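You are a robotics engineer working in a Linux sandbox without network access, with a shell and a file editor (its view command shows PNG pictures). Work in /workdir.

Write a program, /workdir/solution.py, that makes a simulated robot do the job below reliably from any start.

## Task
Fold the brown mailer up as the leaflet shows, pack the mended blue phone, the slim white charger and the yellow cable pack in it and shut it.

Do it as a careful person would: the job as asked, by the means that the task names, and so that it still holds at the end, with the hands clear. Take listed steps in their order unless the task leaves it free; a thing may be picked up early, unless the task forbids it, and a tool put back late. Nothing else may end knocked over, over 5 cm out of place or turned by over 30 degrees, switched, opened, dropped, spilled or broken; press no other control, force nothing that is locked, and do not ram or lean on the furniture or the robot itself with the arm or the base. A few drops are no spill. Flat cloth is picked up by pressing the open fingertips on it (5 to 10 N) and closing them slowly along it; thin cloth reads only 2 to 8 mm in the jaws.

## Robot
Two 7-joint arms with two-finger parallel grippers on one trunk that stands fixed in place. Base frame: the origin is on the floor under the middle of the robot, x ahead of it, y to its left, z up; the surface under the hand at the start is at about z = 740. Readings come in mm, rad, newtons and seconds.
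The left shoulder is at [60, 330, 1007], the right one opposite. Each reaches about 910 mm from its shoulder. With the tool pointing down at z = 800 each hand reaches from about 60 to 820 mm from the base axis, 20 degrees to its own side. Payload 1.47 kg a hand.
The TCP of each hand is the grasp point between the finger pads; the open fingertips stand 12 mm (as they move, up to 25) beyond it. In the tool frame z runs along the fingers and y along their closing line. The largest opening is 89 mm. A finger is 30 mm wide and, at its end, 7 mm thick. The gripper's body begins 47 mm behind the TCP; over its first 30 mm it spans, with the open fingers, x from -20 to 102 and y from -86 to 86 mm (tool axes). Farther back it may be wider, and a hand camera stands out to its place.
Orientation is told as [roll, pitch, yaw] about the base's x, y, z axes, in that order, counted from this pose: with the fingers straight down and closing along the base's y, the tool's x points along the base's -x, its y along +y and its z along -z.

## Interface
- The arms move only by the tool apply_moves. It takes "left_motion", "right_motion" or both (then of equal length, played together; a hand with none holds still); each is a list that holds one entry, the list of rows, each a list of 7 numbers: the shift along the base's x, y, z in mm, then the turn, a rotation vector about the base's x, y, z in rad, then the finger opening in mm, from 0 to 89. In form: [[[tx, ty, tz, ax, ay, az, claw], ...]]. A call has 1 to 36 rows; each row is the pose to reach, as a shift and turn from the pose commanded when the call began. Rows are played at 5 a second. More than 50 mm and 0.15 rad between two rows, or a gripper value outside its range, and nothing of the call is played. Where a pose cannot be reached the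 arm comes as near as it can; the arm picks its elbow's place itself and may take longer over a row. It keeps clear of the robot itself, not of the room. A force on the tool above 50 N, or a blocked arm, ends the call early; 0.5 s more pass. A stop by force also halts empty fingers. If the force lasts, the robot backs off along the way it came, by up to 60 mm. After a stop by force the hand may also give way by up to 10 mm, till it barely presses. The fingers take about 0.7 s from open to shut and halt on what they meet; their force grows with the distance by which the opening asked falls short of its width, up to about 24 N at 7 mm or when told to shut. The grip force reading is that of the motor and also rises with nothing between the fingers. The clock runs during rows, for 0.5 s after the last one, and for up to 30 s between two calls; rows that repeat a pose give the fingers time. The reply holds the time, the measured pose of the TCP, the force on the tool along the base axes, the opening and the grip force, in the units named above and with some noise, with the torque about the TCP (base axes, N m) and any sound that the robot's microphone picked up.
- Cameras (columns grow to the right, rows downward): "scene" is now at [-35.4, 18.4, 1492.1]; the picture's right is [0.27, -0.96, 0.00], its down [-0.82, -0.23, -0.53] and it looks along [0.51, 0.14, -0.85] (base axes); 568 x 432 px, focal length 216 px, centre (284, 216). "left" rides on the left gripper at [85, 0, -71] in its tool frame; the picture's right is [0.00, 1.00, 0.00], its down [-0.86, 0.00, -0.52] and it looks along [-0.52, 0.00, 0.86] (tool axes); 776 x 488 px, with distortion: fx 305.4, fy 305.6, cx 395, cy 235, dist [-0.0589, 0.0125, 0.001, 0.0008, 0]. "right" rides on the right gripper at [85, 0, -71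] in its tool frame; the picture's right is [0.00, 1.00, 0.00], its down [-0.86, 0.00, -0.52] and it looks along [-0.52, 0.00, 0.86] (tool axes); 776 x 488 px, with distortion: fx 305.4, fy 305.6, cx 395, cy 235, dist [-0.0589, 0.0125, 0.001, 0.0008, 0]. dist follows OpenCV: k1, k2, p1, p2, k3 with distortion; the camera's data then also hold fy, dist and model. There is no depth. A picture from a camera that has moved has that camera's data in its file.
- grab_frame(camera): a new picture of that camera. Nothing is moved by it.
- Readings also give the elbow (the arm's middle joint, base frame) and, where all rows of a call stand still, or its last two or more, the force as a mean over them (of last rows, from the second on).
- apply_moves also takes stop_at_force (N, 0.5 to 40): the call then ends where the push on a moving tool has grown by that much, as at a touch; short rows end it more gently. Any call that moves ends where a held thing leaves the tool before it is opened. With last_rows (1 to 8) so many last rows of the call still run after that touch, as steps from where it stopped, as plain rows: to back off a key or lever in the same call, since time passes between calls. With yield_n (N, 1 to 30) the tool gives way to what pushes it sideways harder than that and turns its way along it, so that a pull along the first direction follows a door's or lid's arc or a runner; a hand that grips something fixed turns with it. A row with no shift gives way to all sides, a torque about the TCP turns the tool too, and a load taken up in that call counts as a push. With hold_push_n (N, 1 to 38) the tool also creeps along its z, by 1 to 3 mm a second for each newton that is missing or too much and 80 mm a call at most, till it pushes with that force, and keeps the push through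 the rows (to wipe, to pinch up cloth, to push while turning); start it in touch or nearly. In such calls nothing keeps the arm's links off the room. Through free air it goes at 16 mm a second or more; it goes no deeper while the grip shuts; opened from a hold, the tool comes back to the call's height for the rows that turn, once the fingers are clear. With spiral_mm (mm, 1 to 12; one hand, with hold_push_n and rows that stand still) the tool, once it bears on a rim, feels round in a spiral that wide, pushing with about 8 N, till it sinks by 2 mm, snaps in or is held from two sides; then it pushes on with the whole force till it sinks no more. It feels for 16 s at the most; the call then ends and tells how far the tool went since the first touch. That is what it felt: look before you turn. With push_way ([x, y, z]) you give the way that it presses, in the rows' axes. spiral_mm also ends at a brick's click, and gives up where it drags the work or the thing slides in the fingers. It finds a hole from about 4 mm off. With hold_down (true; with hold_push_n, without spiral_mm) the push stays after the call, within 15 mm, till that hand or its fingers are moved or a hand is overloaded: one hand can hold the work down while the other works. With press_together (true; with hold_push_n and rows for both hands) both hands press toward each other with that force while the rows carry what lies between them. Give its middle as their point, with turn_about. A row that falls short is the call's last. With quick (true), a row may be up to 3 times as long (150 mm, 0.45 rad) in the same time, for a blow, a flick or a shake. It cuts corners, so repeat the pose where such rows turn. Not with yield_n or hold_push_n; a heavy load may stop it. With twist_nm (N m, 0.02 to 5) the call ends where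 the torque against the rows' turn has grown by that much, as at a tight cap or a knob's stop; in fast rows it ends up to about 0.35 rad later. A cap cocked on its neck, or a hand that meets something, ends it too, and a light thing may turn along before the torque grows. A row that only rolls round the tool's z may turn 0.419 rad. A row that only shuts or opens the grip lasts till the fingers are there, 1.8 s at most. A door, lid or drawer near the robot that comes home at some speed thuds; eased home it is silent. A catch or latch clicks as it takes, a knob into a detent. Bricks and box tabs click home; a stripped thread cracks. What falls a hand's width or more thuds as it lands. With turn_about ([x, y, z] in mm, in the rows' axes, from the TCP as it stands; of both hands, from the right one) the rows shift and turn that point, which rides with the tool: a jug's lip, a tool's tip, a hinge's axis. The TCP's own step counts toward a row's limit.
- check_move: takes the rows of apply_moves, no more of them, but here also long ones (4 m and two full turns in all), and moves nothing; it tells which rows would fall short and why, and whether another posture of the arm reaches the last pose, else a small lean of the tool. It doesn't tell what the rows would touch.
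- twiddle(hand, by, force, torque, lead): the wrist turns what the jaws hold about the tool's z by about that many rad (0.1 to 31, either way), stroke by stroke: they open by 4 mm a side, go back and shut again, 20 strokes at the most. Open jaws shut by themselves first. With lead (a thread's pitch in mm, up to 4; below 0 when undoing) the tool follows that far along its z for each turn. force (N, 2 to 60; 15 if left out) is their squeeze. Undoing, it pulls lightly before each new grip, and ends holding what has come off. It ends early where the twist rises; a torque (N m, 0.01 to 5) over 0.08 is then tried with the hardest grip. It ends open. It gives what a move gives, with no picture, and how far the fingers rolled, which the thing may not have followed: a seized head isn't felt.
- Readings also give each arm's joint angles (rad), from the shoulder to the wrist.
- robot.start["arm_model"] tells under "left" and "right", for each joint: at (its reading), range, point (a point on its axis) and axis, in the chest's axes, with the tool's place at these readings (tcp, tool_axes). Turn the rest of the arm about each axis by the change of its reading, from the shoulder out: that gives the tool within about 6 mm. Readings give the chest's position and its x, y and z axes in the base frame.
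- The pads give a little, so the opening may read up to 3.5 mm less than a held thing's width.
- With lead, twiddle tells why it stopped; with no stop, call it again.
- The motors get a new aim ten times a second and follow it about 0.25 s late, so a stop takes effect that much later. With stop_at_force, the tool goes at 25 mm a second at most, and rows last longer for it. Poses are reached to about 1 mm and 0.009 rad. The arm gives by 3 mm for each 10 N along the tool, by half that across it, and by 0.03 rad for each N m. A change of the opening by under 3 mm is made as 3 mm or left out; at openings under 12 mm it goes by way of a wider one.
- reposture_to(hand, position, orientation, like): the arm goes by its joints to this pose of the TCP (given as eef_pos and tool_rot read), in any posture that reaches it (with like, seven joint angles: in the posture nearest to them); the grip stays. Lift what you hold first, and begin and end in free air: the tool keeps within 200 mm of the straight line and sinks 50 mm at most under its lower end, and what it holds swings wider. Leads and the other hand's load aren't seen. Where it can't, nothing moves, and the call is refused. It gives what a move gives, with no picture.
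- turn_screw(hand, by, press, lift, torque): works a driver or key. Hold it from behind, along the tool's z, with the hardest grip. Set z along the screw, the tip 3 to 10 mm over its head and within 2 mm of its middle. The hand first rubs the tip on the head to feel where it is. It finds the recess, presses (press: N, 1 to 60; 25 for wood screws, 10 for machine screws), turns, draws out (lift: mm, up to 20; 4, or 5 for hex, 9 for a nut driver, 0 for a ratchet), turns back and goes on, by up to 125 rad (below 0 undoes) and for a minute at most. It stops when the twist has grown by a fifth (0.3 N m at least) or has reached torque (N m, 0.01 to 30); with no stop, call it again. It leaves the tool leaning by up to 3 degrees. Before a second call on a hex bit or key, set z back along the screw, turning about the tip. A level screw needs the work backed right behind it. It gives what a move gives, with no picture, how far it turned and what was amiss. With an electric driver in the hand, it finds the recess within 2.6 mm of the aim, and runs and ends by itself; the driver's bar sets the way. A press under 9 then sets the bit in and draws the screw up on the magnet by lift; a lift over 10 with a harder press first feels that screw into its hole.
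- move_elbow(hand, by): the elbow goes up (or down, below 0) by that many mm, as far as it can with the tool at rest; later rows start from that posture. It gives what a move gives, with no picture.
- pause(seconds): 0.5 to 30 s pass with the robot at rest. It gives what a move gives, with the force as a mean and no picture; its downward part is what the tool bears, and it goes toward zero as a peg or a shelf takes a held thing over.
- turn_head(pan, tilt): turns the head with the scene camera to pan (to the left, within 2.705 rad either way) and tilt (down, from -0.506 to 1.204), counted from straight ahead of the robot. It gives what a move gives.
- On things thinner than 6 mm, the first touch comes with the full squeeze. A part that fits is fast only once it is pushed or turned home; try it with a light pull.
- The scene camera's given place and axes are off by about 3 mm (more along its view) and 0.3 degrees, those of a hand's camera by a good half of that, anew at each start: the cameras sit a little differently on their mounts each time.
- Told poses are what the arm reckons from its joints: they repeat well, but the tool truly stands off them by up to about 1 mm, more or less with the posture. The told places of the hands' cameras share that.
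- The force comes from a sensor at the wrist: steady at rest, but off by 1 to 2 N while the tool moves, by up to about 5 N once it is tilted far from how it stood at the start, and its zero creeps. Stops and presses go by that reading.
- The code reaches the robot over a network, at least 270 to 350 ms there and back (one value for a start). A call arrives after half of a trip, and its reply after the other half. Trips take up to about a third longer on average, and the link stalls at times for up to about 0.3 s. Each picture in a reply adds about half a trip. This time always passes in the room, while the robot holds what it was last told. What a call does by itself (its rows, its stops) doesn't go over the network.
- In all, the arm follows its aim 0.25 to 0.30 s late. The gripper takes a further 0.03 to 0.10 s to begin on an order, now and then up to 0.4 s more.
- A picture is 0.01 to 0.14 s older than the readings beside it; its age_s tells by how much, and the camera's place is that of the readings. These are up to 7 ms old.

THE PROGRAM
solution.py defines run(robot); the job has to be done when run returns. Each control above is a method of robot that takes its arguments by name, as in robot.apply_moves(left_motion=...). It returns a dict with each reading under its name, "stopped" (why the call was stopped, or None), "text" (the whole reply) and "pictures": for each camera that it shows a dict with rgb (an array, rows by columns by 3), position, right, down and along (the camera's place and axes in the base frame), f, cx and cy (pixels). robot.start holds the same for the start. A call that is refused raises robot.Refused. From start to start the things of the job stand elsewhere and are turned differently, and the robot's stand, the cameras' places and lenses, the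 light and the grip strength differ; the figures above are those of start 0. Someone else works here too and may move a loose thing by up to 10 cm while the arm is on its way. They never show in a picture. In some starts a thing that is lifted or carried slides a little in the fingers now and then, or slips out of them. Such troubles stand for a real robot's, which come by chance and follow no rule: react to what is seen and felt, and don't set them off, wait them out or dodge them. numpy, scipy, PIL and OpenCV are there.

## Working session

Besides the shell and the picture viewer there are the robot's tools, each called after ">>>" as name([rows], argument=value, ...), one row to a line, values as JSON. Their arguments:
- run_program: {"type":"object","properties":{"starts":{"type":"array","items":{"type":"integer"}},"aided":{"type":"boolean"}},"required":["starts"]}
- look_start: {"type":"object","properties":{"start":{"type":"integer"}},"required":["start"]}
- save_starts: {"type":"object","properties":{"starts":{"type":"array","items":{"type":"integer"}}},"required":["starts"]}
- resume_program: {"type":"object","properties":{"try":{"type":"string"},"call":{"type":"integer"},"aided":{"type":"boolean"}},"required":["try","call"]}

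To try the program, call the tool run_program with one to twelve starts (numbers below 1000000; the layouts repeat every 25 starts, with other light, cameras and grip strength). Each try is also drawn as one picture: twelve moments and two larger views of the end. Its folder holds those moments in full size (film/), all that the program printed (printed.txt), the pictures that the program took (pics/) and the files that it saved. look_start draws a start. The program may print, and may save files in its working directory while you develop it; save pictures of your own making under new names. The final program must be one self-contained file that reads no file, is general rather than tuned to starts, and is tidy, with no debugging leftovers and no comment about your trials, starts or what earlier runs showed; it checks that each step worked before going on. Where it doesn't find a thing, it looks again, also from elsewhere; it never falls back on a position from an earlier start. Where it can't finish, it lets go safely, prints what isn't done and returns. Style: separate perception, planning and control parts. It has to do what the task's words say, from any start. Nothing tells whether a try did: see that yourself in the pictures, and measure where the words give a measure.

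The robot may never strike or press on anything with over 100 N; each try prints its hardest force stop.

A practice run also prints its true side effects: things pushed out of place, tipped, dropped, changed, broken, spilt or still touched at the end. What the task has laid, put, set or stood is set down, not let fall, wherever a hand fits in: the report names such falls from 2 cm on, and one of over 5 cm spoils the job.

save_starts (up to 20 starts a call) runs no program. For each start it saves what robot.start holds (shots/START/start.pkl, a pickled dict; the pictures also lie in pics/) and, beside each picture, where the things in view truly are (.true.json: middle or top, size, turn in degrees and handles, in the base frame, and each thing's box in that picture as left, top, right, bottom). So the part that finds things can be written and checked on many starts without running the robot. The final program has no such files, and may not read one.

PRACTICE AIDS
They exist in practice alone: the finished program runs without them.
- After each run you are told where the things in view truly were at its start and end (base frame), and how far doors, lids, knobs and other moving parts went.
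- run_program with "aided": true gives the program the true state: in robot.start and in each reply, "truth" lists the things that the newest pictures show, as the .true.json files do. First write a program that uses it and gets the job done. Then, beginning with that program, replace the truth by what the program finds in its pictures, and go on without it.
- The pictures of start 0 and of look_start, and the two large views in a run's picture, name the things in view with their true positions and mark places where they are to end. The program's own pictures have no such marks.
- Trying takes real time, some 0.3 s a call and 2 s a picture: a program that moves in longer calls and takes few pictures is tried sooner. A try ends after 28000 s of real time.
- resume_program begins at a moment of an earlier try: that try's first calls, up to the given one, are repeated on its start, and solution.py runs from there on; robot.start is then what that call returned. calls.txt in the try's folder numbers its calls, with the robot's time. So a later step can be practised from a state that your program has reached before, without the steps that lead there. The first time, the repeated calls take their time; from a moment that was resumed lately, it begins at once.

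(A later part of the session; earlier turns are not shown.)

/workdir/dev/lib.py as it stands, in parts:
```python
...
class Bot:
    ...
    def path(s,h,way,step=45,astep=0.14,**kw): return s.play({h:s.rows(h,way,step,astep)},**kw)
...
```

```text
truly, at the end (base frame, mm): brown mailer left wall top middle [520.0, 266.0, 807.0], turned to 81.9 degrees (shut 90.0, open 0.0); brown mailer right wall top middle [439.0, 82.0, 807.0], turned to 82.2 degrees (shut 90.0, open 0.0); brown mailer left lid wing middle [516.0, 256.0, 780.0], turned to 94.1 degrees (shut 90.0, open 0.0); brown mailer right lid wing middle [444.0, 92.0, 780.0], turned to 95.2 degrees (shut 90.0, open 0.0); brown mailer right outer wall middle [438.0, 79.0, 774.0], turned to 89.6 degrees (shut 90.0, open 0.0); brown mailer left outer wall middle [521.0, 269.0, 774.0], turned to 89.6 degrees (shut 90.0, open 0.0); brown mailer right inner wall middle [441.0, 86.0, 775.0], turned to 97.1 degrees (shut 90.0, open 0.0); brown mailer left inner wall middle [518.0, 262.0, 775.0], turned to 97.4 degrees (shut 90.0, open 0.0); brown mailer lid middle [480.0, 174.0, 804.0], turned to 91.5 degrees (shut 90.0, open 0.0); brown mailer front wall middle [423.0, 199.0, 774.0], turned to 89.3 degrees (shut 90.0, open 0.0); brown mailer tuck flap middle [426.0, 198.0, 773.0], turned to 88.1 degrees (shut 90.0, open 0.0); brown mailer back wall middle [535.0, 150.0, 774.0], turned to 90.7 degrees (shut 90.0, open 0.0); small job board middle [480.0, -196.0, 759.0], turned 88.0 degrees
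truly, parts that move: brown mailer right outer wall turns from 90 (shut) to 0 (open) degrees: 0 at the start, -0.5 to 90.4 on the way, 89.6 at the end; brown mailer front wall turns from 90 (shut) to 0 (open) degrees: 0 at the start, 0 to 147.3 on the way, 89.3 at the end; brown mailer right front ear turns from 90 (shut) to 0 (open) degrees: -0 at the start, -26.1 to 156.6 on the way, 89.5 at the end; brown mailer right wall top turns from 90 (shut) to 0 (open) degrees: 0 at the start, -0.7 to 99.5 on the way, 82.2 at the end; brown mailer back wall turns from 90 (shut) to 0 (open) degrees: -0 at the start, -0 to 148 on the way, 90.7 at the end; brown mailer right back ear turns from 90 (shut) to 0 (open) degrees: 0 at the start, -27.8 to 154.1 on the way, 89.6 at the end; brown mailer right inner wall turns from 90 (shut) to 0 (open) degrees: 0 at the start, 0 to 109.2 on the way, 97.1 at the end; brown mailer left outer wall turns from 90 (shut) to 0 (open) degrees: 0 at the start, 0 to 90.4 on the way, 89.6 at the end
The mailer is packed and shut.

start 70: the program ran to its end; ended at 1070 s after 416 calls; force stops 0; side effects: none; picture: runs/077_start70/film.png
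truly, at the start (base frame, mm): brown mailer middle [403.0, 200.0, 741.0], turned -103.0 degrees; mended blue phone middle [295.0, -160.0, 754.0], turned 0.0 degrees; brown mailer inside top [407.0, 199.0, 743.0], turned -103.0 degrees; slim white charger middle [390.0, -160.0, 754.0], turned 0.0 degrees; yellow cable pack middle [475.0, -160.0, 754.0], turned -90.0 degrees; small job board middle [395.0, -160.0, 759.0], turned -90.0 degrees; brown mailer right inner wall middle [358.0, -2.0, 741.0], turned to 0.0 degrees (shut 90.0, open 0.0); brown mailer back wall middle [495.0, 179.0, 741.0], turned to -0.0 degrees (shut 90.0, open 0.0); brown mailer right wall top middle [365.0, 32.0, 741.0], turned to 0.0 degrees (shut 90.0, open 0.0); brown mailer right back ear middle [466.0, 55.0, 741.0], turned to 0.0 degrees (shut 90.0, open 0.0); brown mailer right outer wall middle [373.0, 67.0, 741.0], turned to 0.0 degrees (shut 90.0, open 0.0); brown mailer front wall middle [312.0, 221.0, 741.0], turned to 0.0 degrees (shut 90.0, open 0.0); brown mailer right lid wing middle [560.0, 45.0, 741.0], turned to 0.0 degrees (shut 90.0, open 0.0); brown mailer lid middle [585.0, 159.0, 741.0], turned to -0.0 degrees (shut 90.0, open 0.0); brown mailer left back ear middle [522.0, 304.0, 741.0], turned to 0.0 degrees (shut 90.0, open 0.0); brown mailer left outer wall middle [433.0, 333.0, 741.0], turned to 0.0 degrees (shut 90.0, open 0.0)
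truly, at the end (base frame, mm): brown mailer right wall top middle [442.0, 82.0, 807.0], turned to 82.6 degrees (shut 90.0, open 0.0); brown mailer left wall top middle [523.0, 266.0, 807.0], turned to 81.9 degrees (shut 90.0, open 0.0); brown mailer right lid wing middle [447.0, 91.0, 780.0], turned to 93.2 degrees (shut 90.0, open 0.0); brown mailer left lid wing middle [520.0, 257.0, 780.0], turned to 93.6 degrees (shut 90.0, open 0.0); brown mailer right outer wall middle [441.0, 79.0, 774.0], turned to 89.6 degrees (shut 90.0, open 0.0); brown mailer left outer wall middle [524.0, 269.0, 774.0], turned to 89.6 degrees (shut 90.0, open 0.0); brown mailer right inner wall middle [444.0, 86.0, 775.0], turned to 96.8 degrees (shut 90.0, open 0.0); brown mailer left inner wall middle [521.0, 262.0, 775.0], turned to 97.4 degrees (shut 90.0, open 0.0); brown mailer lid middle [483.0, 174.0, 804.0], turned to 91.5 degrees (shut 90.0, open 0.0); brown mailer front wall middle [426.0, 199.0, 774.0], turned to 89.3 degrees (shut 90.0, open 0.0); brown mailer tuck flap middle [429.0, 198.0, 773.0], turned to 88.1 degrees (shut 90.0, open 0.0); brown mailer back wall middle [539.0, 150.0, 774.0], turned to 90.7 degrees (shut 90.0, open 0.0); small job board middle [395.0, -160.0, 759.0], turned -90.0 degrees; mailer leaflet middle [850.0, 122.0, 873.0], turned -83.0 degrees
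truly, parts that move: brown mailer right inner wall turns from 90 (shut) to 0 (open) degrees: 0 at the start, 0 to 108.7 on the way, 96.8 at the end; brown mailer back wall turns from 90 (shut) to 0 (open) degrees: -0 at the start, -0 to 147.9 on the way, 90.7 at the end; brown mailer right wall top turns from 90 (shut) to 0 (open) degrees: 0 at the start, -0.7 to 99.6 on the way, 82.6 at the end; brown mailer right back ear turns from 90 (shut) to 0 (open) degrees: 0 at the start, -27.8 to 152.7 on the way, 89.6 at the end; brown mailer right outer wall turns from 90 (shut) to 0 (open) degrees: 0 at the start, -0.3 to 90.4 on the way, 89.6 at the end; brown mailer front wall turns from 90 (shut) to 0 (open) degrees: 0 at the start, 0 to 147.3 on the way, 89.3 at the end; brown mailer right lid wing turns from 90 (shut) to 0 (open) degrees: 0 at the start, 0 to 162.4 on the way, 93.2 at the end; brown mailer lid turns from 90 (shut) to 0 (open) degrees: -0 at the start, -3.4 to 91.5 on the way, 91.5 at the end
The mailer is packed and shut.

start 71: the program ran to its end; ended at 1051 s after 416 calls; force stops 0; side effects: none; picture: runs/077_start71/film.png
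truly, at the start (base frame, mm): brown mailer middle [343.0, 337.0, 741.0], turned -115.0 degrees; mended blue phone middle [295.0, -60.0, 754.0], turned 0.0 degrees; brown mailer inside top [347.0, 335.0, 743.0], turned -115.0 degrees; slim white charger middle [390.0, -60.0, 754.0], turned 0.0 degrees; yellow cable pack middle [475.0, -60.0, 754.0], turned -90.0 degrees; small job board middle [395.0, -60.0, 759.0], turned -90.0 degrees; brown mailer left back ear middle [482.0, 413.0, 741.0], turned to 0.0 degrees (shut 90.0, open 0.0); brown mailer left lid wing middle [562.0, 362.0, 741.0], turned to 0.0 degrees (shut 90.0, open 0.0); brown mailer left outer wall middle [401.0, 460.0, 741.0], turned to 0.0 degrees (shut 90.0, open 0.0); brown mailer left wall top middle [417.0, 492.0, 741.0], turned to 0.0 degrees (shut 90.0, open 0.0); brown mailer back wall middle [429.0, 297.0, 741.0], turned to -0.0 degrees (shut 90.0, open 0.0); brown mailer right lid wing middle [463.0, 152.0, 741.0], turned to 0.0 degrees (shut 90.0, open 0.0); brown mailer left inner wall middle [432.0, 524.0, 741.0], turned to 0.0 degrees (shut 90.0, open 0.0); brown mailer lid middle [512.0, 257.0, 741.0], turned to -0.0 degrees (shut 90.0, open 0.0); brown mailer right back ear middle [373.0, 182.0, 741.0], turned to 0.0 degrees (shut 90.0, open 0.0); brown mailer left front ear middle [314.0, 492.0, 741.0], turned to -0.0 degrees (shut 90.0, open 0.0)
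truly, at the end (base frame, mm): brown mailer left wall top middle [526.0, 265.0, 807.0], turned to 81.1 degrees (shut 90.0, open 0.0); brown mailer right wall top middle [441.0, 83.0, 807.0], turned to 82.5 degrees (shut 90.0, open 0.0); brown mailer left lid wing middle [522.0, 256.0, 780.0], turned to 94.5 degrees (shut 90.0, open 0.0); brown mailer right lid wing middle [446.0, 92.0, 780.0], turned to 93.7 degrees (shut 90.0, open 0.0); brown mailer left outer wall middle [527.0, 268.0, 774.0], turned to 89.6 degrees (shut 90.0, open 0.0); brown mailer right outer wall middle [440.0, 80.0, 774.0], turned to 89.6 degrees (shut 90.0, open 0.0); brown mailer left inner wall middle [524.0, 262.0, 776.0], turned to 98.2 degrees (shut 90.0, open 0.0); brown mailer right inner wall middle [443.0, 87.0, 775.0], turned to 96.8 degrees (shut 90.0, open 0.0); brown mailer lid middle [484.0, 174.0, 804.0], turned to 91.5 degrees (shut 90.0, open 0.0); small job board middle [395.0, -60.0, 759.0], turned -90.0 degrees; brown mailer front wall middle [427.0, 200.0, 774.0], turned to 89.3 degrees (shut 90.0, open 0.0); brown mailer tuck flap middle [430.0, 199.0, 773.0], turned to 88.1 degrees (shut 90.0, open 0.0); brown mailer back wall middle [539.0, 148.0, 774.0], turned to 90.7 degrees (shut 90.0, open 0.0); mailer leaflet middle [853.0, 305.0, 873.0], turned -74.0 degrees
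truly, parts that move: brown mailer left back ear turns from 90 (shut) to 0 (open) degrees: 0 at the start, -25.7 to 153 on the way, 89.6 at the end; brown mailer left lid wing turns from 90 (shut) to 0 (open) degrees: 0 at the start, 0 to 164.8 on the way, 94.5 at the end; brown mailer left outer wall turns from 90 (shut) to 0 (open) degrees: 0 at the start, 0 to 90.4 on the way, 89.6 at the end; brown mailer left wall top turns from 90 (shut) to 0 (open) degrees: 0 at the start, 0 to 98.8 on the way, 81.1 at the end; brown mailer back wall turns from 90 (shut) to 0 (open) degrees: -0 at the start, -0 to 146.9 on the way, 90.7 at the end; brown mailer right lid wing turns from 90 (shut) to 0 (open) degrees: 0 at the start, 0 to 163.2 on the way, 93.7 at the end; brown mailer left inner wall turns from 90 (shut) to 0 (open) degrees: 0 at the start, -0.4 to 110 on the way, 98.2 at the end; brown mailer lid turns from 90 (shut) to 0 (open) degrees: -0 at the start, -3.5 to 91.5 on the way, 91.5 at the end
The mailer is packed and shut.

start 72: the program ran to its end; ended at 1046 s after 416 calls; force stops 0; side effects: none; picture: runs/077_start72/film.png
truly, at the start (base frame, mm): brown mailer middle [388.0, 185.0, 741.0], turned -91.0 degrees; mended blue phone middle [295.0, -210.0, 754.0], turned 0.0 degrees; brown mailer inside top [392.0, 185.0, 743.0], turned -91.0 degrees; slim white charger middle [390.0, -210.0, 754.0], turned 0.0 degrees; yellow cable pack middle [475.0, -210.0, 754.0], turned -90.0 degrees; brown mailer back wall middle [482.0, 184.0, 741.0], turned to -0.0 degrees (shut 90.0, open 0.0); brown mailer right back ear middle [480.0, 57.0, 741.0], turned to 0.0 degrees (shut 90.0, open 0.0); brown mailer right outer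 wall middle [387.0, 49.0, 741.0], turned to 0.0 degrees (shut 90.0, open 0.0); brown mailer lid middle [575.0, 183.0, 741.0], turned to -0.0 degrees (shut 90.0, open 0.0); brown mailer front wall middle [294.0, 186.0, 741.0], turned to 0.0 degrees (shut 90.0, open 0.0); brown mailer right wall top middle [386.0, 13.0, 741.0], turned to 0.0 degrees (shut 90.0, open 0.0); small job board middle [395.0, -210.0, 759.0], turned -90.0 degrees; brown mailer left back ear middle [482.0, 312.0, 741.0], turned to 0.0 degrees (shut 90.0, open 0.0); brown mailer right lid wing middle [574.0, 67.0, 741.0], turned to 0.0 degrees (shut 90.0, open 0.0); brown mailer left outer wall middle [389.0, 321.0, 741.0], turned to 0.0 degrees (shut 90.0, open 0.0); brown mailer right front ear middle [294.0, 59.0, 741.0], turned to -0.0 degrees (shut 90.0, open 0.0)
truly, at the end (base frame, mm): brown mailer right wall top middle [441.0, 84.0, 807.0], turned to 81.3 degrees (shut 90.0, open 0.0); brown mailer left wall top middle [520.0, 268.0, 807.0], turned to 81.5 degrees (shut 90.0, open 0.0); brown mailer right lid wing middle [446.0, 92.0, 780.0], turned to 93.2 degrees (shut 90.0, open 0.0); brown mailer left lid wing middle [516.0, 258.0, 780.0], turned to 95.1 degrees (shut 90.0, open 0.0); brown mailer right outer wall middle [440.0, 81.0, 774.0], turned to 89.6 degrees (shut 90.0, open 0.0); brown mailer left outer wall middle [521.0, 271.0, 774.0], turned to 89.6 degrees (shut 90.0, open 0.0); brown mailer right inner wall middle [443.0, 87.0, 776.0], turned to 98.0 degrees (shut 90.0, open 0.0); brown mailer left inner wall middle [518.0, 265.0, 776.0], turned to 97.8 degrees (shut 90.0, open 0.0); brown mailer lid middle [481.0, 176.0, 804.0], turned to 91.5 degrees (shut 90.0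, open 0.0); brown mailer front wall middle [424.0, 200.0, 774.0], turned to 89.4 degrees (shut 90.0, open 0.0); brown mailer tuck flap middle [426.0, 199.0, 773.0], turned to 88.1 degrees (shut 90.0, open 0.0); brown mailer back wall middle [537.0, 152.0, 774.0], turned to 90.7 degrees (shut 90.0, open 0.0); small job board middle [395.0, -210.0, 759.0], turned -90.0 degrees
truly, parts that move: brown mailer back wall turns from 90 (shut) to 0 (open) degrees: -0 at the start, -0 to 147.9 on the way, 90.7 at the end; brown mailer right back ear turns from 90 (shut) to 0 (open) degrees: 0 at the start, -27.8 to 151.7 on the way, 89.6 at the end; brown mailer right outer wall turns from 90 (shut) to 0 (open) degrees: 0 at the start, -0.5 to 90.4 on the way, 89.6 at the end; brown mailer lid turns from 90 (shut) to 0 (open) degrees: -0 at the start, -3.4 to 91.5 on the way, 91.5 at the end; brown mailer front wall turns from 90 (shut) to 0 (open) degrees: 0 at the start, 0 to 148 on the way, 89.4 at the end; brown mailer right wall top turns from 90 (shut) to 0 (open) degrees: 0 at the start, -0.7 to 98.7 on the way, 81.3 at the end; brown mailer left back ear turns from 90 (shut) to 0 (open) degrees: 0 at the start, -27.8 to 154.6 on the way, 89.5 at the end; brown mailer right lid wing turns from 90 (shut) to 0 (open) degrees: 0 at the start, 0 to 162.6 on the way, 93.2 at the end
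The mailer is packed and shut.

start 73: the program ran to its end; ended at 1181 s after 452 calls; force stops 0; side effects: none; picture: runs/077_start73/film.png
truly, at the start (base frame, mm): brown mailer middle [518.0, 275.0, 741.0], turned -76.0 degrees; mended blue phone middle [651.0, -119.0, 754.0], turned 174.0 degrees; brown mailer inside top [522.0, 276.0, 743.0], turned -76.0 degrees; slim white charger middle [557.0, -108.0, 754.0], turned 174.0 degrees; yellow cable pack middle [473.0, -99.0, 754.0], turned 84.0 degrees; brown mailer front wall middle [427.0, 251.0, 741.0], turned to 0.0 degrees (shut 90.0, open 0.0); brown mailer right front ear middle [460.0, 128.0, 741.0], turned to -0.0 degrees (shut 90.0, open 0.0); brown mailer right outer wall middle [552.0, 143.0, 741.0], turned to 0.0 degrees (shut 90.0, open 0.0); brown mailer back wall middle [609.0, 298.0, 741.0], turned to -0.0 degrees (shut 90.0, open 0.0); brown mailer left front ear middle [397.0, 375.0, 741.0], turned to -0.0 degrees (shut 90.0, open 0.0); brown mailer left outer wall middle [484.0, 406.0, 741.0], turned to 0.0 degrees (shut 90.0, open 0.0); brown mailer right wall top middle [561.0, 108.0, 741.0], turned to 0.0 degrees (shut 90.0, open 0.0); brown mailer right back ear middle [640.0, 174.0, 741.0], turned to 0.0 degrees (shut 90.0, open 0.0); brown mailer left wall top middle [475.0, 441.0, 741.0], turned to 0.0 degrees (shut 90.0, open 0.0); brown mailer right inner wall middle [570.0, 74.0, 741.0], turned to 0.0 degrees (shut 90.0, open 0.0); brown mailer left back ear middle [576.0, 421.0, 741.0], turned to 0.0 degrees (shut 90.0, open 0.0)
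truly, at the end (base frame, mm): brown mailer right wall top middle [450.0, 80.0, 807.0], turned to 82.0 degrees (shut 90.0, open 0.0); brown mailer left wall top middle [529.0, 264.0, 807.0], turned to 83.6 degrees (shut 90.0, open 0.0); brown mailer right lid wing middle [455.0, 89.0, 780.0], turned to 93.3 degrees (shut 90.0, open 0.0); brown mailer left lid wing middle [526.0, 255.0, 780.0], turned to 94.3 degrees (shut 90.0, open 0.0); brown mailer right outer wall middle [449.0, 77.0, 774.0], turned to 89.6 degrees (shut 90.0, open 0.0); brown mailer left outer wall middle [531.0, 267.0, 774.0], turned to 89.6 degrees (shut 90.0, open 0.0); brown mailer right inner wall middle [451.0, 84.0, 775.0], turned to 97.3 degrees (shut 90.0, open 0.0); brown mailer left inner wall middle [528.0, 261.0, 775.0], turned to 95.7 degrees (shut 90.0, open 0.0); brown mailer lid middle [490.0, 172.0, 804.0], turned to 91.5 degrees (shut 90.0, open 0.0); brown mailer front wall middle [433.0, 197.0, 774.0], turned to 89.3 degrees (shut 90.0, open 0.0); brown mailer tuck flap middle [436.0, 196.0, 773.0], turned to 88.1 degrees (shut 90.0, open 0.0); brown mailer back wall middle [546.0, 148.0, 774.0], turned to 90.7 degrees (shut 90.0, open 0.0); small job board middle [552.0, -108.0, 759.0], turned 84.0 degrees
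truly, parts that move: brown mailer front wall turns from 90 (shut) to 0 (open) degrees: 0 at the start, 0 to 147.5 on the way, 89.3 at the end; brown mailer right front ear turns from 90 (shut) to 0 (open) degrees: -0 at the start, -26.9 to 154.5 on the way, 89.6 at the end; brown mailer right outer wall turns from 90 (shut) to 0 (open) degrees: 0 at the start, -0.5 to 90.4 on the way, 89.6 at the end; brown mailer back wall turns from 90 (shut) to 0 (open) degrees: -0 at the start, -0 to 148 on the way, 90.7 at the end; brown mailer left front ear turns from 90 (shut) to 0 (open) degrees: -0 at the start, -26.9 to 153.5 on the way, 89.6 at the end; brown mailer left outer wall turns from 90 (shut) to 0 (open) degrees: 0 at the start, 0 to 90.4 on the way, 89.6 at the end; brown mailer right wall top turns from 90 (shut) to 0 (open) degrees: 0 at the start, -0.7 to 99.6 on the way, 82 at the end; brown mailer right back ear turns from 90 (shut) to 0 (open) degrees: 0 at the start, -27.8 to 154.6 on the way, 89.6 at the end
Could not shut the lid: the lid is not down with its flap tucked in
The mailer is packed and shut.

start 74: the program ran to its end; ended at 1041 s after 416 calls; force stops 0; side effects: none; picture: runs/077_start74/film.png
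truly, at the start (base frame, mm): brown mailer middle [374.0, 274.0, 741.0], turned -79.0 degrees; mended blue phone middle [345.0, -60.0, 754.0], turned 0.0 degrees; brown mailer inside top [378.0, 275.0, 743.0], turned -79.0 degrees; slim white charger middle [440.0, -60.0, 754.0], turned 0.0 degrees; yellow cable pack middle [525.0, -60.0, 754.0], turned -90.0 degrees; small job board middle [445.0, -60.0, 759.0], turned -90.0 degrees; brown mailer left back ear middle [441.0, 417.0, 741.0], turned to 0.0 degrees (shut 90.0, open 0.0); brown mailer left lid wing middle [535.0, 424.0, 741.0], turned to 0.0 degrees (shut 90.0, open 0.0); brown mailer left outer wall middle [348.0, 407.0, 741.0], turned to 0.0 degrees (shut 90.0, open 0.0); brown mailer left wall top middle [341.0, 443.0, 741.0], turned to 0.0 degrees (shut 90.0, open 0.0); brown mailer right inner wall middle [414.0, 71.0, 741.0], turned to 0.0 degrees (shut 90.0, open 0.0); brown mailer back wall middle [466.0, 292.0, 741.0], turned to -0.0 degrees (shut 90.0, open 0.0); brown mailer lid middle [557.0, 310.0, 741.0], turned to -0.0 degrees (shut 90.0, open 0.0); brown mailer left inner wall middle [334.0, 477.0, 741.0], turned to 0.0 degrees (shut 90.0, open 0.0); brown mailer right wall top middle [407.0, 105.0, 741.0], turned to 0.0 degrees (shut 90.0, open 0.0); brown mailer tuck flap middle [644.0, 327.0, 741.0], turned to -0.0 degrees (shut 90.0, open 0.0)
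truly, at the end (base frame, mm): brown mailer left wall top middle [522.0, 267.0, 807.0], turned to 82.3 degrees (shut 90.0, open 0.0); brown mailer right wall top middle [442.0, 83.0, 807.0], turned to 81.9 degrees (shut 90.0, open 0.0); brown mailer left lid wing middle [519.0, 257.0, 780.0], turned to 94.0 degrees (shut 90.0, open 0.0); brown mailer left outer wall middle [523.0, 270.0, 774.0], turned to 89.6 degrees (shut 90.0, open 0.0); brown mailer right lid wing middle [447.0, 91.0, 780.0], turned to 93.7 degrees (shut 90.0, open 0.0); brown mailer left inner wall middle [520.0, 263.0, 775.0], turned to 97.0 degrees (shut 90.0, open 0.0); brown mailer right outer wall middle [441.0, 80.0, 774.0], turned to 89.6 degrees (shut 90.0, open 0.0); brown mailer right inner wall middle [443.0, 86.0, 775.0], turned to 97.4 degrees (shut 90.0, open 0.0); brown mailer lid middle [483.0, 174.0, 804.0], turned to 91.5 degrees (shut 90.0, open 0.0); small job board middle [445.0, -60.0, 759.0], turned -90.0 degrees; brown mailer front wall middle [425.0, 199.0, 774.0], turned to 89.3 degrees (shut 90.0, open 0.0); brown mailer tuck flap middle [428.0, 198.0, 773.0], turned to 88.1 degrees (shut 90.0, open 0.0); brown mailer back wall middle [538.0, 150.0, 774.0], turned to 90.7 degrees (shut 90.0, open 0.0); mailer leaflet middle [863.0, 348.0, 873.0], turned -85.0 degrees
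truly, parts that move: brown mailer left back ear turns from 90 (shut) to 0 (open) degrees: 0 at the start, -27.8 to 153.8 on the way, 89.6 at the end; brown mailer left lid wing turns from 90 (shut) to 0 (open) degrees: 0 at the start, 0 to 164.1 on the way, 94 at the end; brown mailer left outer wall turns from 90 (shut) to 0 (open) degrees: 0 at the start, 0 to 90.4 on the way, 89.6 at the end; brown mailer left wall top turns from 90 (shut) to 0 (open) degrees: 0 at the start, 0 to 99 on the way, 82.3 at the end; brown mailer right inner wall turns from 90 (shut) to 0 (open) degrees: 0 at the start, 0 to 109.8 on the way, 97.4 at the end; brown mailer back wall turns from 90 (shut) to 0 (open) degrees: -0 at the start, -0 to 147.9 on the way, 90.7 at the end; brown mailer lid turns from 90 (shut) to 0 (open) degrees: -0 at the start, -3.4 to 91.5 on the way, 91.5 at the end; brown mailer left inner wall turns from 90 (shut) to 0 (open) degrees: 0 at the start, 0 to 110.4 on the way, 97 at the end
The mailer is packed and shut.

start 75: the program ran to its end; ended at 1046 s after 417 calls; force stops 0; side effects: none; picture: runs/077_start75/film.png
truly, at the start (base frame, mm): brown mailer middle [424.0, 274.0, 741.0], turned -108.0 degrees; mended blue phone middle [585.0, -119.0, 754.0], turned 172.0 degrees; brown mailer inside top [427.0, 273.0, 743.0], turned -108.0 degrees; slim white charger middle [491.0, -107.0, 754.0], turned 172.0 degrees; yellow cable pack middle [406.0, -95.0, 754.0], turned 82.0 degrees; small job board middle [486.0, -106.0, 759.0], turned 82.0 degrees; brown mailer front wall middle [334.0, 302.0, 741.0], turned to 0.0 degrees (shut 90.0, open 0.0); brown mailer right outer wall middle [383.0, 144.0, 741.0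], turned to 0.0 degrees (shut 90.0, open 0.0); brown mailer right front ear middle [297.0, 180.0, 741.0], turned to -0.0 degrees (shut 90.0, open 0.0); brown mailer back wall middle [513.0, 246.0, 741.0], turned to -0.0 degrees (shut 90.0, open 0.0); brown mailer right wall top middle [372.0, 110.0, 741.0], turned to 0.0 degrees (shut 90.0, open 0.0); brown mailer right back ear middle [474.0, 125.0, 741.0], turned to 0.0 degrees (shut 90.0, open 0.0); brown mailer right inner wall middle [361.0, 76.0, 741.0], turned to 0.0 degrees (shut 90.0, open 0.0); brown mailer left outer wall middle [464.0, 404.0, 741.0], turned to 0.0 degrees (shut 90.0, open 0.0); brown mailer left front ear middle [374.0, 423.0, 741.0], turned to -0.0 degrees (shut 90.0, open 0.0); brown mailer left back ear middle [550.0, 368.0, 741.0], turned to 0.0 degrees (shut 90.0, open 0.0)
truly, at the end (base frame, mm): brown mailer right wall top middle [442.0, 83.0, 807.0], turned to 82.7 degrees (shut 90.0, open 0.0); brown mailer left wall top middle [524.0, 266.0, 807.0], turned to 81.9 degrees (shut 90.0, open 0.0); brown mailer right lid wing middle [447.0, 92.0, 780.0], turned to 93.4 degrees (shut 90.0, open 0.0); brown mailer left lid wing middle [520.0, 256.0, 780.0], turned to 95.3 degrees (shut 90.0, open 0.0); brown mailer right outer wall middle [441.0, 80.0, 774.0], turned to 89.6 degrees (shut 90.0, open 0.0); brown mailer left outer wall middle [525.0, 269.0, 774.0], turned to 89.6 degrees (shut 90.0, open 0.0); brown mailer right inner wall middle [444.0, 87.0, 775.0], turned to 96.7 degrees (shut 90.0, open 0.0); brown mailer left inner wall middle [522.0, 263.0, 775.0], turned to 97.4 degrees (shut 90.0, open 0.0); brown mailer lid middle [484.0, 174.0, 804.0], turned to 91.5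 degrees (shut 90.0, open 0.0); brown mailer front wall middle [426.0, 200.0, 774.0], turned to 89.3 degrees (shut 90.0, open 0.0); brown mailer tuck flap middle [429.0, 199.0, 773.0], turned to 88.1 degrees (shut 90.0, open 0.0); small job board middle [486.0, -106.0, 759.0], turned 82.0 degrees; brown mailer back wall middle [539.0, 150.0, 774.0], turned to 90.7 degrees (shut 90.0, open 0.0); mailer leaflet middle [868.0, 231.0, 873.0], turned -111.0 degrees
truly, parts that move: brown mailer front wall turns from 90 (shut) to 0 (open) degrees: 0 at the start, 0 to 147.4 on the way, 89.3 at the end; brown mailer right outer wall turns from 90 (shut) to 0 (open) degrees: 0 at the start, -0.1 to 90.4 on the way, 89.6 at the end; brown mailer right front ear turns from 90 (shut) to 0 (open) degrees: -0 at the start, -26.6 to 156.1 on the way, 89.5 at the end; brown mailer back wall turns from 90 (shut) to 0 (open) degrees: -0 at the start, -0 to 148.1 on the way, 90.7 at the end; brown mailer right wall top turns from 90 (shut) to 0 (open) degrees: 0 at the start, -0.8 to 99.6 on the way, 82.7 at the end; brown mailer right back ear turns from 90 (shut) to 0 (open) degrees: 0 at the start, -27.9 to 151.9 on the way, 89.6 at the end; brown mailer right inner wall turns from 90 (shut) to 0 (open) degrees: 0 at the start, -3.6 to 108.6 on the way, 96.7 at the end; brown mailer left outer wall turns from 90 (shut) to 0 (open) degrees: 0 at the start, 0 to 90.4 on the way, 89.6 at the end
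The mailer is packed and shut.
```

```bash
cd /workdir && cat > /tmp/m77.py <<'E'
import glob,os,sys
from PIL import Image, ImageDraw
def pics(s): return sorted(glob.glob(f'/workdir/runs/077_start{s}/pics/*.png'))
for s in (65,68,73): print(s,' '.join(os.path.basename(f)[:-4].replace('_left','L').replace('_right','R') for f in pics(s)[-42:]))
W,H=388,244
im=Image.new('RGB',(4*W,4*H))
for i,f in enumerate(pics(73)[-16:]):
    t=Image.open(f).convert('RGB')
    if 'scene' not in f: t=t.crop((190,70,580,315))
    t=t.resize((W,H)); ImageDraw.Draw(t).text((4,4),os.path.basename(f),fill=(255,255,0))
    im.paste(t,((i%4)*W,(i//4)*H))
im.save('/tmp/m77_73.png')
im=Image.new('RGB',(4*W,3*H))
for i,f in enumerate(pics(68)[-27:-15]):
    t=Image.open(f).convert('RGB').resize((W,H)); ImageDraw.Draw(t).text((4,4),os.path.basename(f),fill=(255,255,0))
    im.paste(t,((i%4)*W,(i//4)*H))
im.save('/tmp/m77_68.png')
E
./py /tmp/m77.py; tail -62 runs/077_start73/calls.txt | cut -c1-200; grep -n "def shut" -A48 solution.py | tail -110
```

```text
65 268L 269L 307L 314L 318R 320R 322R 326L 330R 332R 338R 340R 349L 355R 357L 362R 364R 366R 374L 381R 383L 387R 389R 391R 398L 405R 409R 413R 417R 429L 430L 433L 437L 449R 452L 455L 459L 469L 470L 489L 490R 491_scene
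68 265L 269L 270L 309L 316L 320R 323R 325R 333L 340R 342L 346R 348R 350R 358L 365R 367L 371R 373R 375R 384L 388R 390R 392R 399L 406R 410R 414R 418R 430L 431L 434L 438L 449R 453L 456L 460L 470L 471L 489L 490R 491_scene
73 311L 319L 323R 325R 327R 336L 342R 344L 348R 350R 352R 361L 367R 369L 373R 378R 380R 382R 389L 396R 400R 404R 408R 420L 421L 424L 428L 440R 443L 446L 450L 460L 461L 480L 481R 482_scene 483L 486L 490L 508L 509R 510_scene
391 1029.3 s apply_moves
392 1031.6 s apply_moves
393 1033.2 s apply_moves
394 1033.5 s grab_frame
395 1036.6 s reposture_to
396 1039.5 s apply_moves
397 1041.7 s apply_moves
398 1048.4 s apply_moves
399 1050.1 s apply_moves
400 1052.0 s apply_moves
401 1053.3 s apply_moves
402 1055.7 s reposture_to
403 1057.8 s apply_moves
404 1058.2 s grab_frame
405 1059.1 s grab_frame
406 1061.4 s reposture_to
407 1070.3 s apply_moves
408 1074.6 s apply_moves
409 1078.3 s apply_moves
410 1080.7 s apply_moves
411 1082.0 s apply_moves
412 1083.8 s apply_moves
413 1090.3 s apply_moves
414 1092.9 s apply_moves
415 1095.7 s pause
416 1097.4 s apply_moves
417 1098.8 s apply_moves
418 1104.6 s pause
419 1107.2 s apply_moves
420 1109.8 s apply_moves
421 1111.5 s reposture_to
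422 1113.6 s apply_moves
423 1114.0 s grab_frame
424 1114.6 s grab_frame
425 1115.1 s grab_frame
426 1117.5 s grab_frame
427 1119.3 s reposture_to
428 1121.2 s apply_moves
429 1121.5 s grab_frame
430 1125.8 s apply_moves
431 1128.1 s apply_moves
432 1129.6 s apply_moves
433 1130.0 s grab_frame
434 1133.0 s reposture_to
435 1141.1 s apply_moves
436 1144.4 s apply_moves
437 1146.7 s apply_moves
438 1148.0 s apply_moves
439 1149.8 s apply_moves
440 1157.1 s apply_moves
441 1159.7 s apply_moves
442 1162.5 s pause
443 1164.2 s apply_moves
444 1165.7 s apply_moves
445 1171.6 s pause
446 1173.7 s apply_moves
447 1175.6 s apply_moves
448 1177.1 s reposture_to
449 1179.2 s apply_moves
450 1179.5 s grab_frame
451 1180.1 s grab_frame
452 1180.7 s grab_frame
1610:    def shut_lid(self):
1611-        hands = self.hands
1612-        self.draw_by_wall()
1613-        self.hold(HOLD_RIM[RIGHT], 'lid')
1614-        plan = self.plan
1615-        tuck, rest = plan.lid_shut(np.clip(self.box['lid'] + self.box['back wall'] - 90, 0, 90))
1616-        self.enter(LEFT, tuck)
1617-        self.release()
1618-        hands.move(LEFT, rest + [plan.over_lid(110).by(15), STILL, STILL, plan.over_lid(68).by(3)])
1619-        hands.push(LEFT, 10, -W, 8)
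1620-        hands.wait(2)
1621-        proud = (hands.pose(LEFT).p - plan.over_lid(65).p)[2]
1622-        hands.unpin(LEFT)
1623-        hands.move(LEFT, [plan.over_lid(150)])
1624-        self.box.update(lid=91.0, flap=90.0)
1625-        hands.wait(5)
1626-        shapes = [dict(lid=lid, flap=flap) for lid in range(90, -1, -10) for flap in (90, 45)]
1627-        self.observe(LEFT, shapes=shapes, wide=True)
1628-        if proud > 4 or self.box['lid'] < 84 or self.box['flap'] < 90:
1629-            raise Trouble('the lid is not down with its flap tucked in')
1630-
1631-
1632-def run(robot):
1633-    Job(robot).run()
```

View /tmp/m77_73.png

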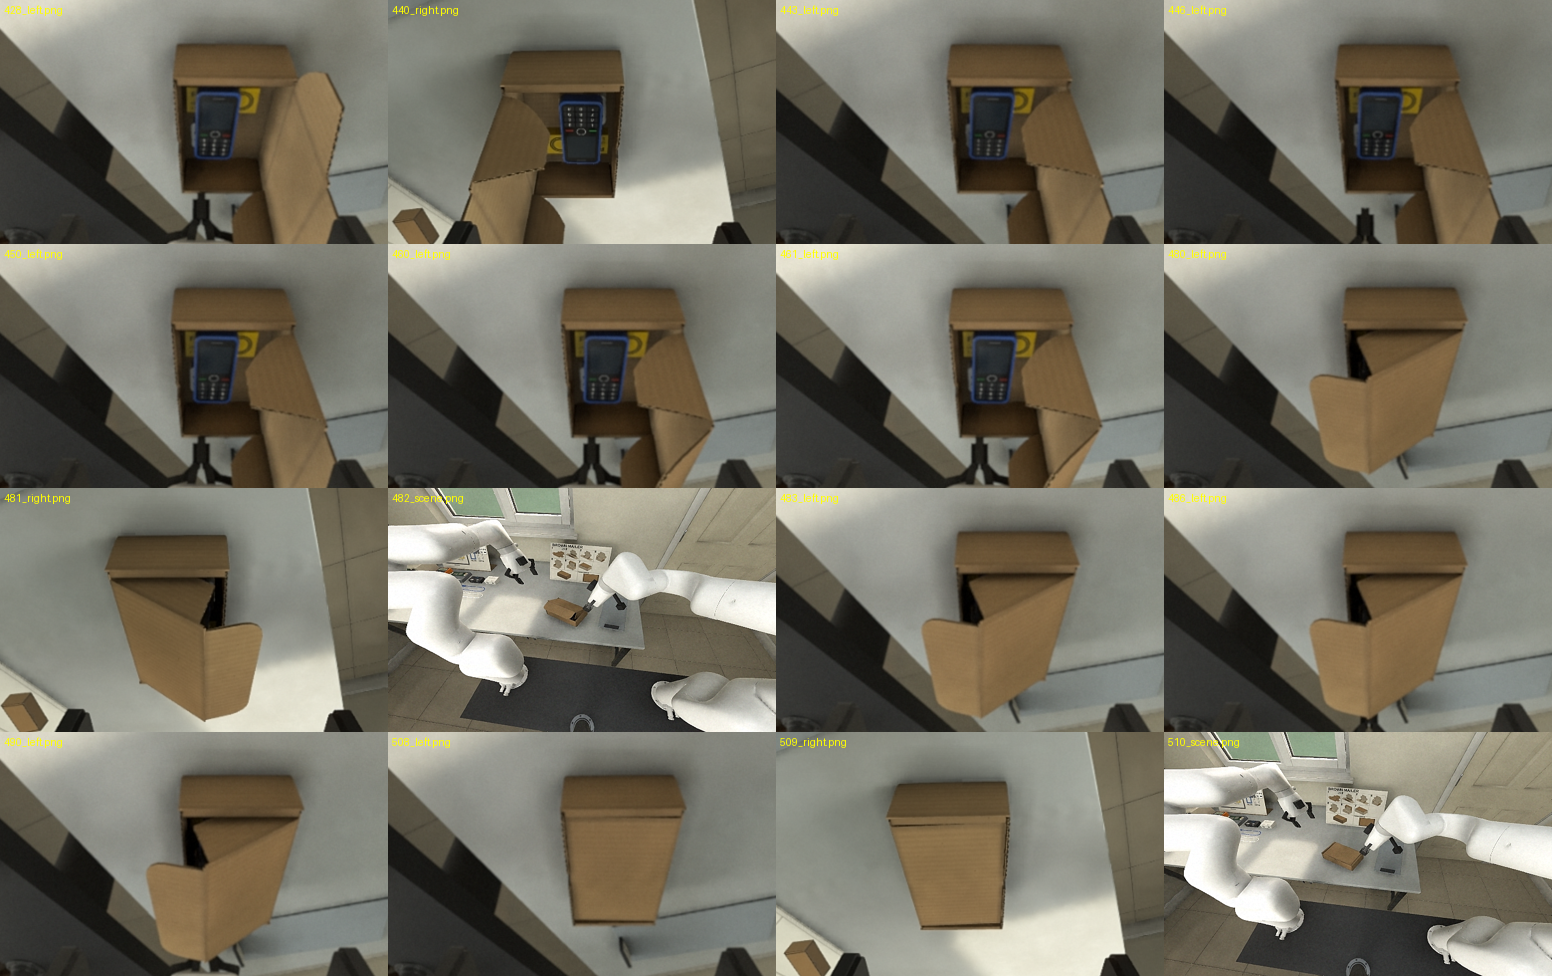

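View /tmp/m77_68.png

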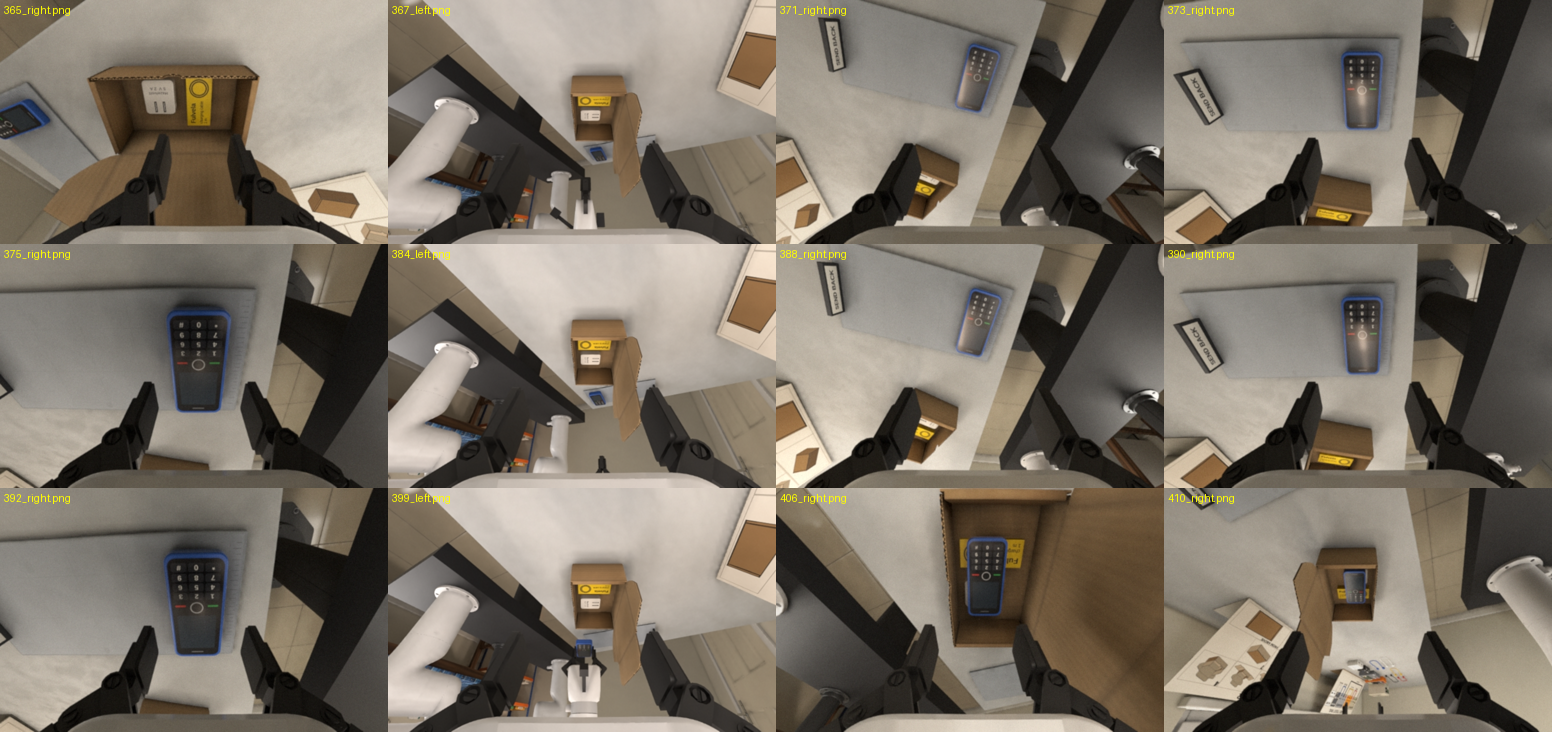

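```bash
cd /workdir && cat > /tmp/m77.py <<'E'
import glob,os,sys
from PIL import Image, ImageDraw
def pics(s): return sorted(glob.glob(f'/workdir/runs/077_start{s}/pics/*.png'))
W,H=260,210
im=Image.new('RGB',(6*W,6*H))
for k,s in enumerate(range(64,76)):
    p=pics(s); end=p[-2]
    if s==73: p=p[:-6]
    i=-23 if s==68 else -19
    while 'right' in p[i]: i-=1
    sel=[(p[i-1],(150,30,590,386)),(p[-16],(250,70,510,280)),(end,(250,70,510,280))]
    for j,(f,c) in enumerate(sel):
        t=Image.open(f).convert('RGB').crop(c).resize((W,H)); ImageDraw.Draw(t).text((4,4),f'{s} '+os.path.basename(f),fill=(255,255,0))
        im.paste(t,(((k%2)*3+j)*W,(k//2)*H))
im.save('/tmp/m77b.png')
E
./py /tmp/m77.py; md5sum solution.py runs/077_start75/solution.py runs/076_start52/solution.py; grep -nE "open\(|truth|pickle|np\.load|imread|imwrite" solution.py
```

```text
4dcd11b91a32e288e9bc630150f2058e  solution.py
4dcd11b91a32e288e9bc630150f2058e  runs/077_start75/solution.py
4dcd11b91a32e288e9bc630150f2058e  runs/076_start52/solution.py
```

View /tmp/m77b.png

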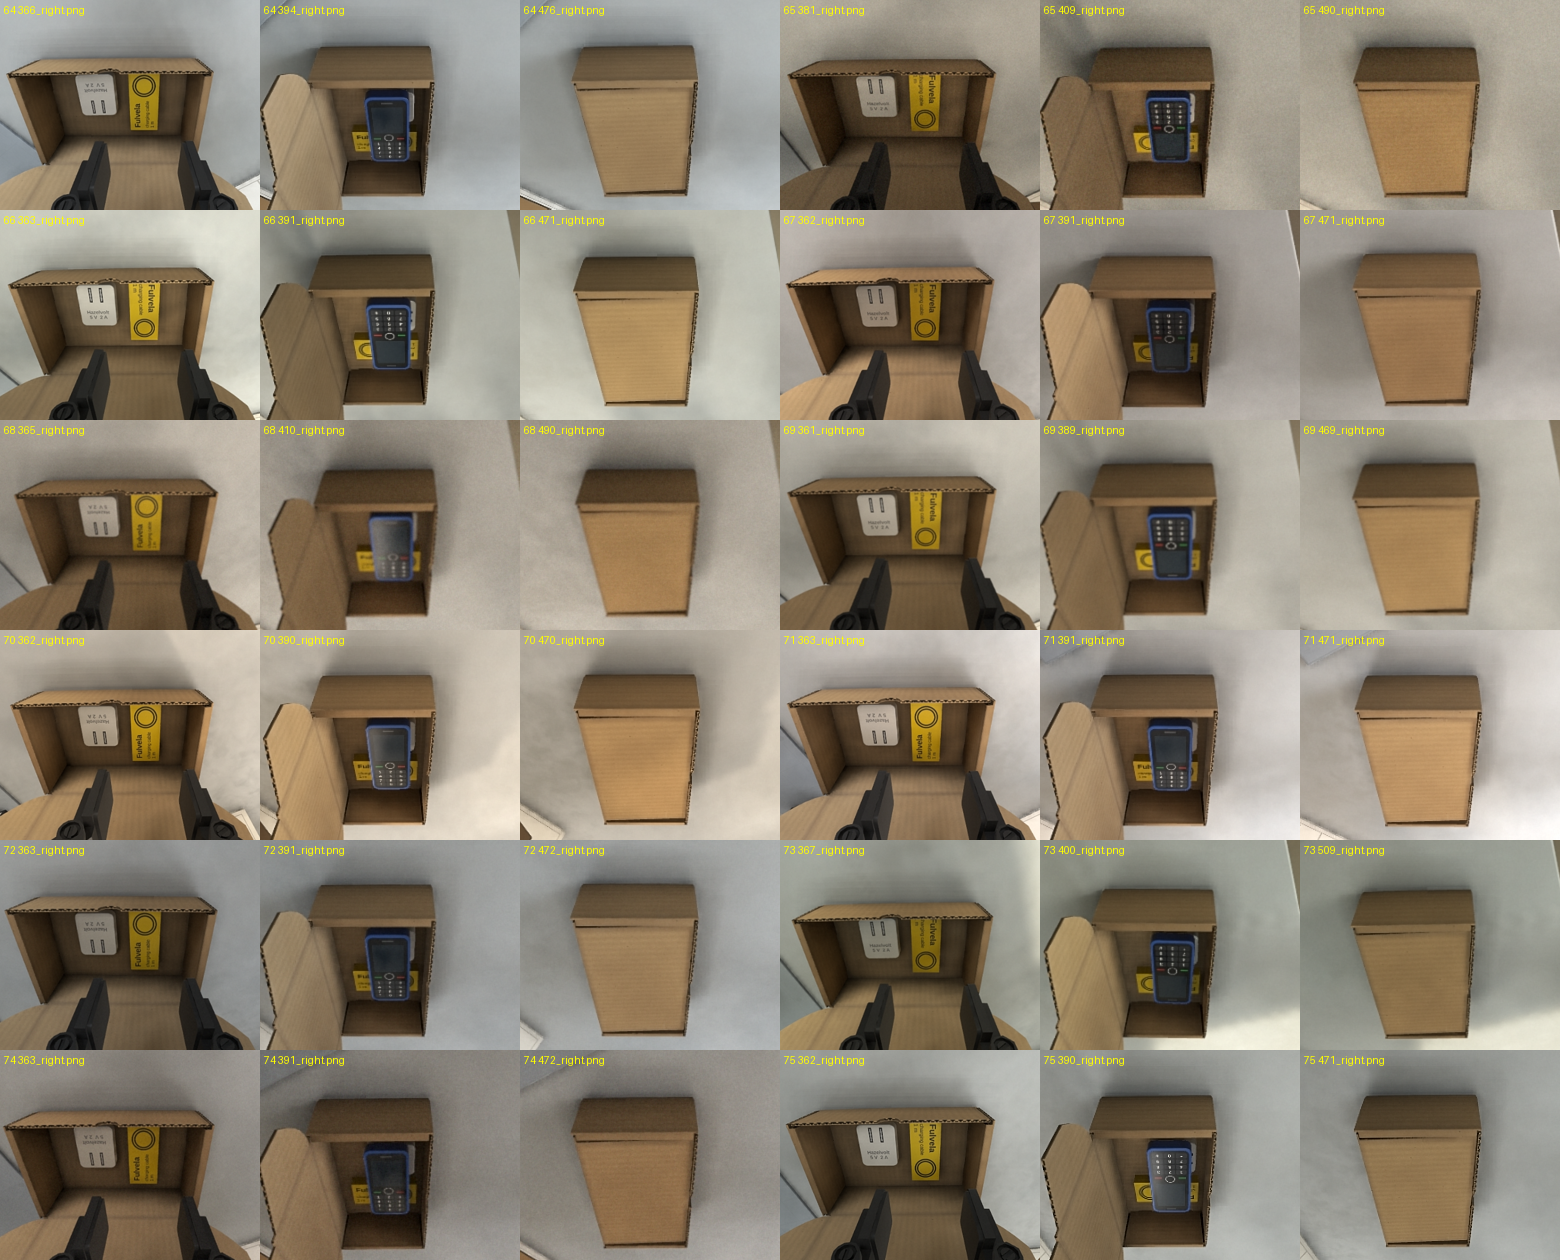

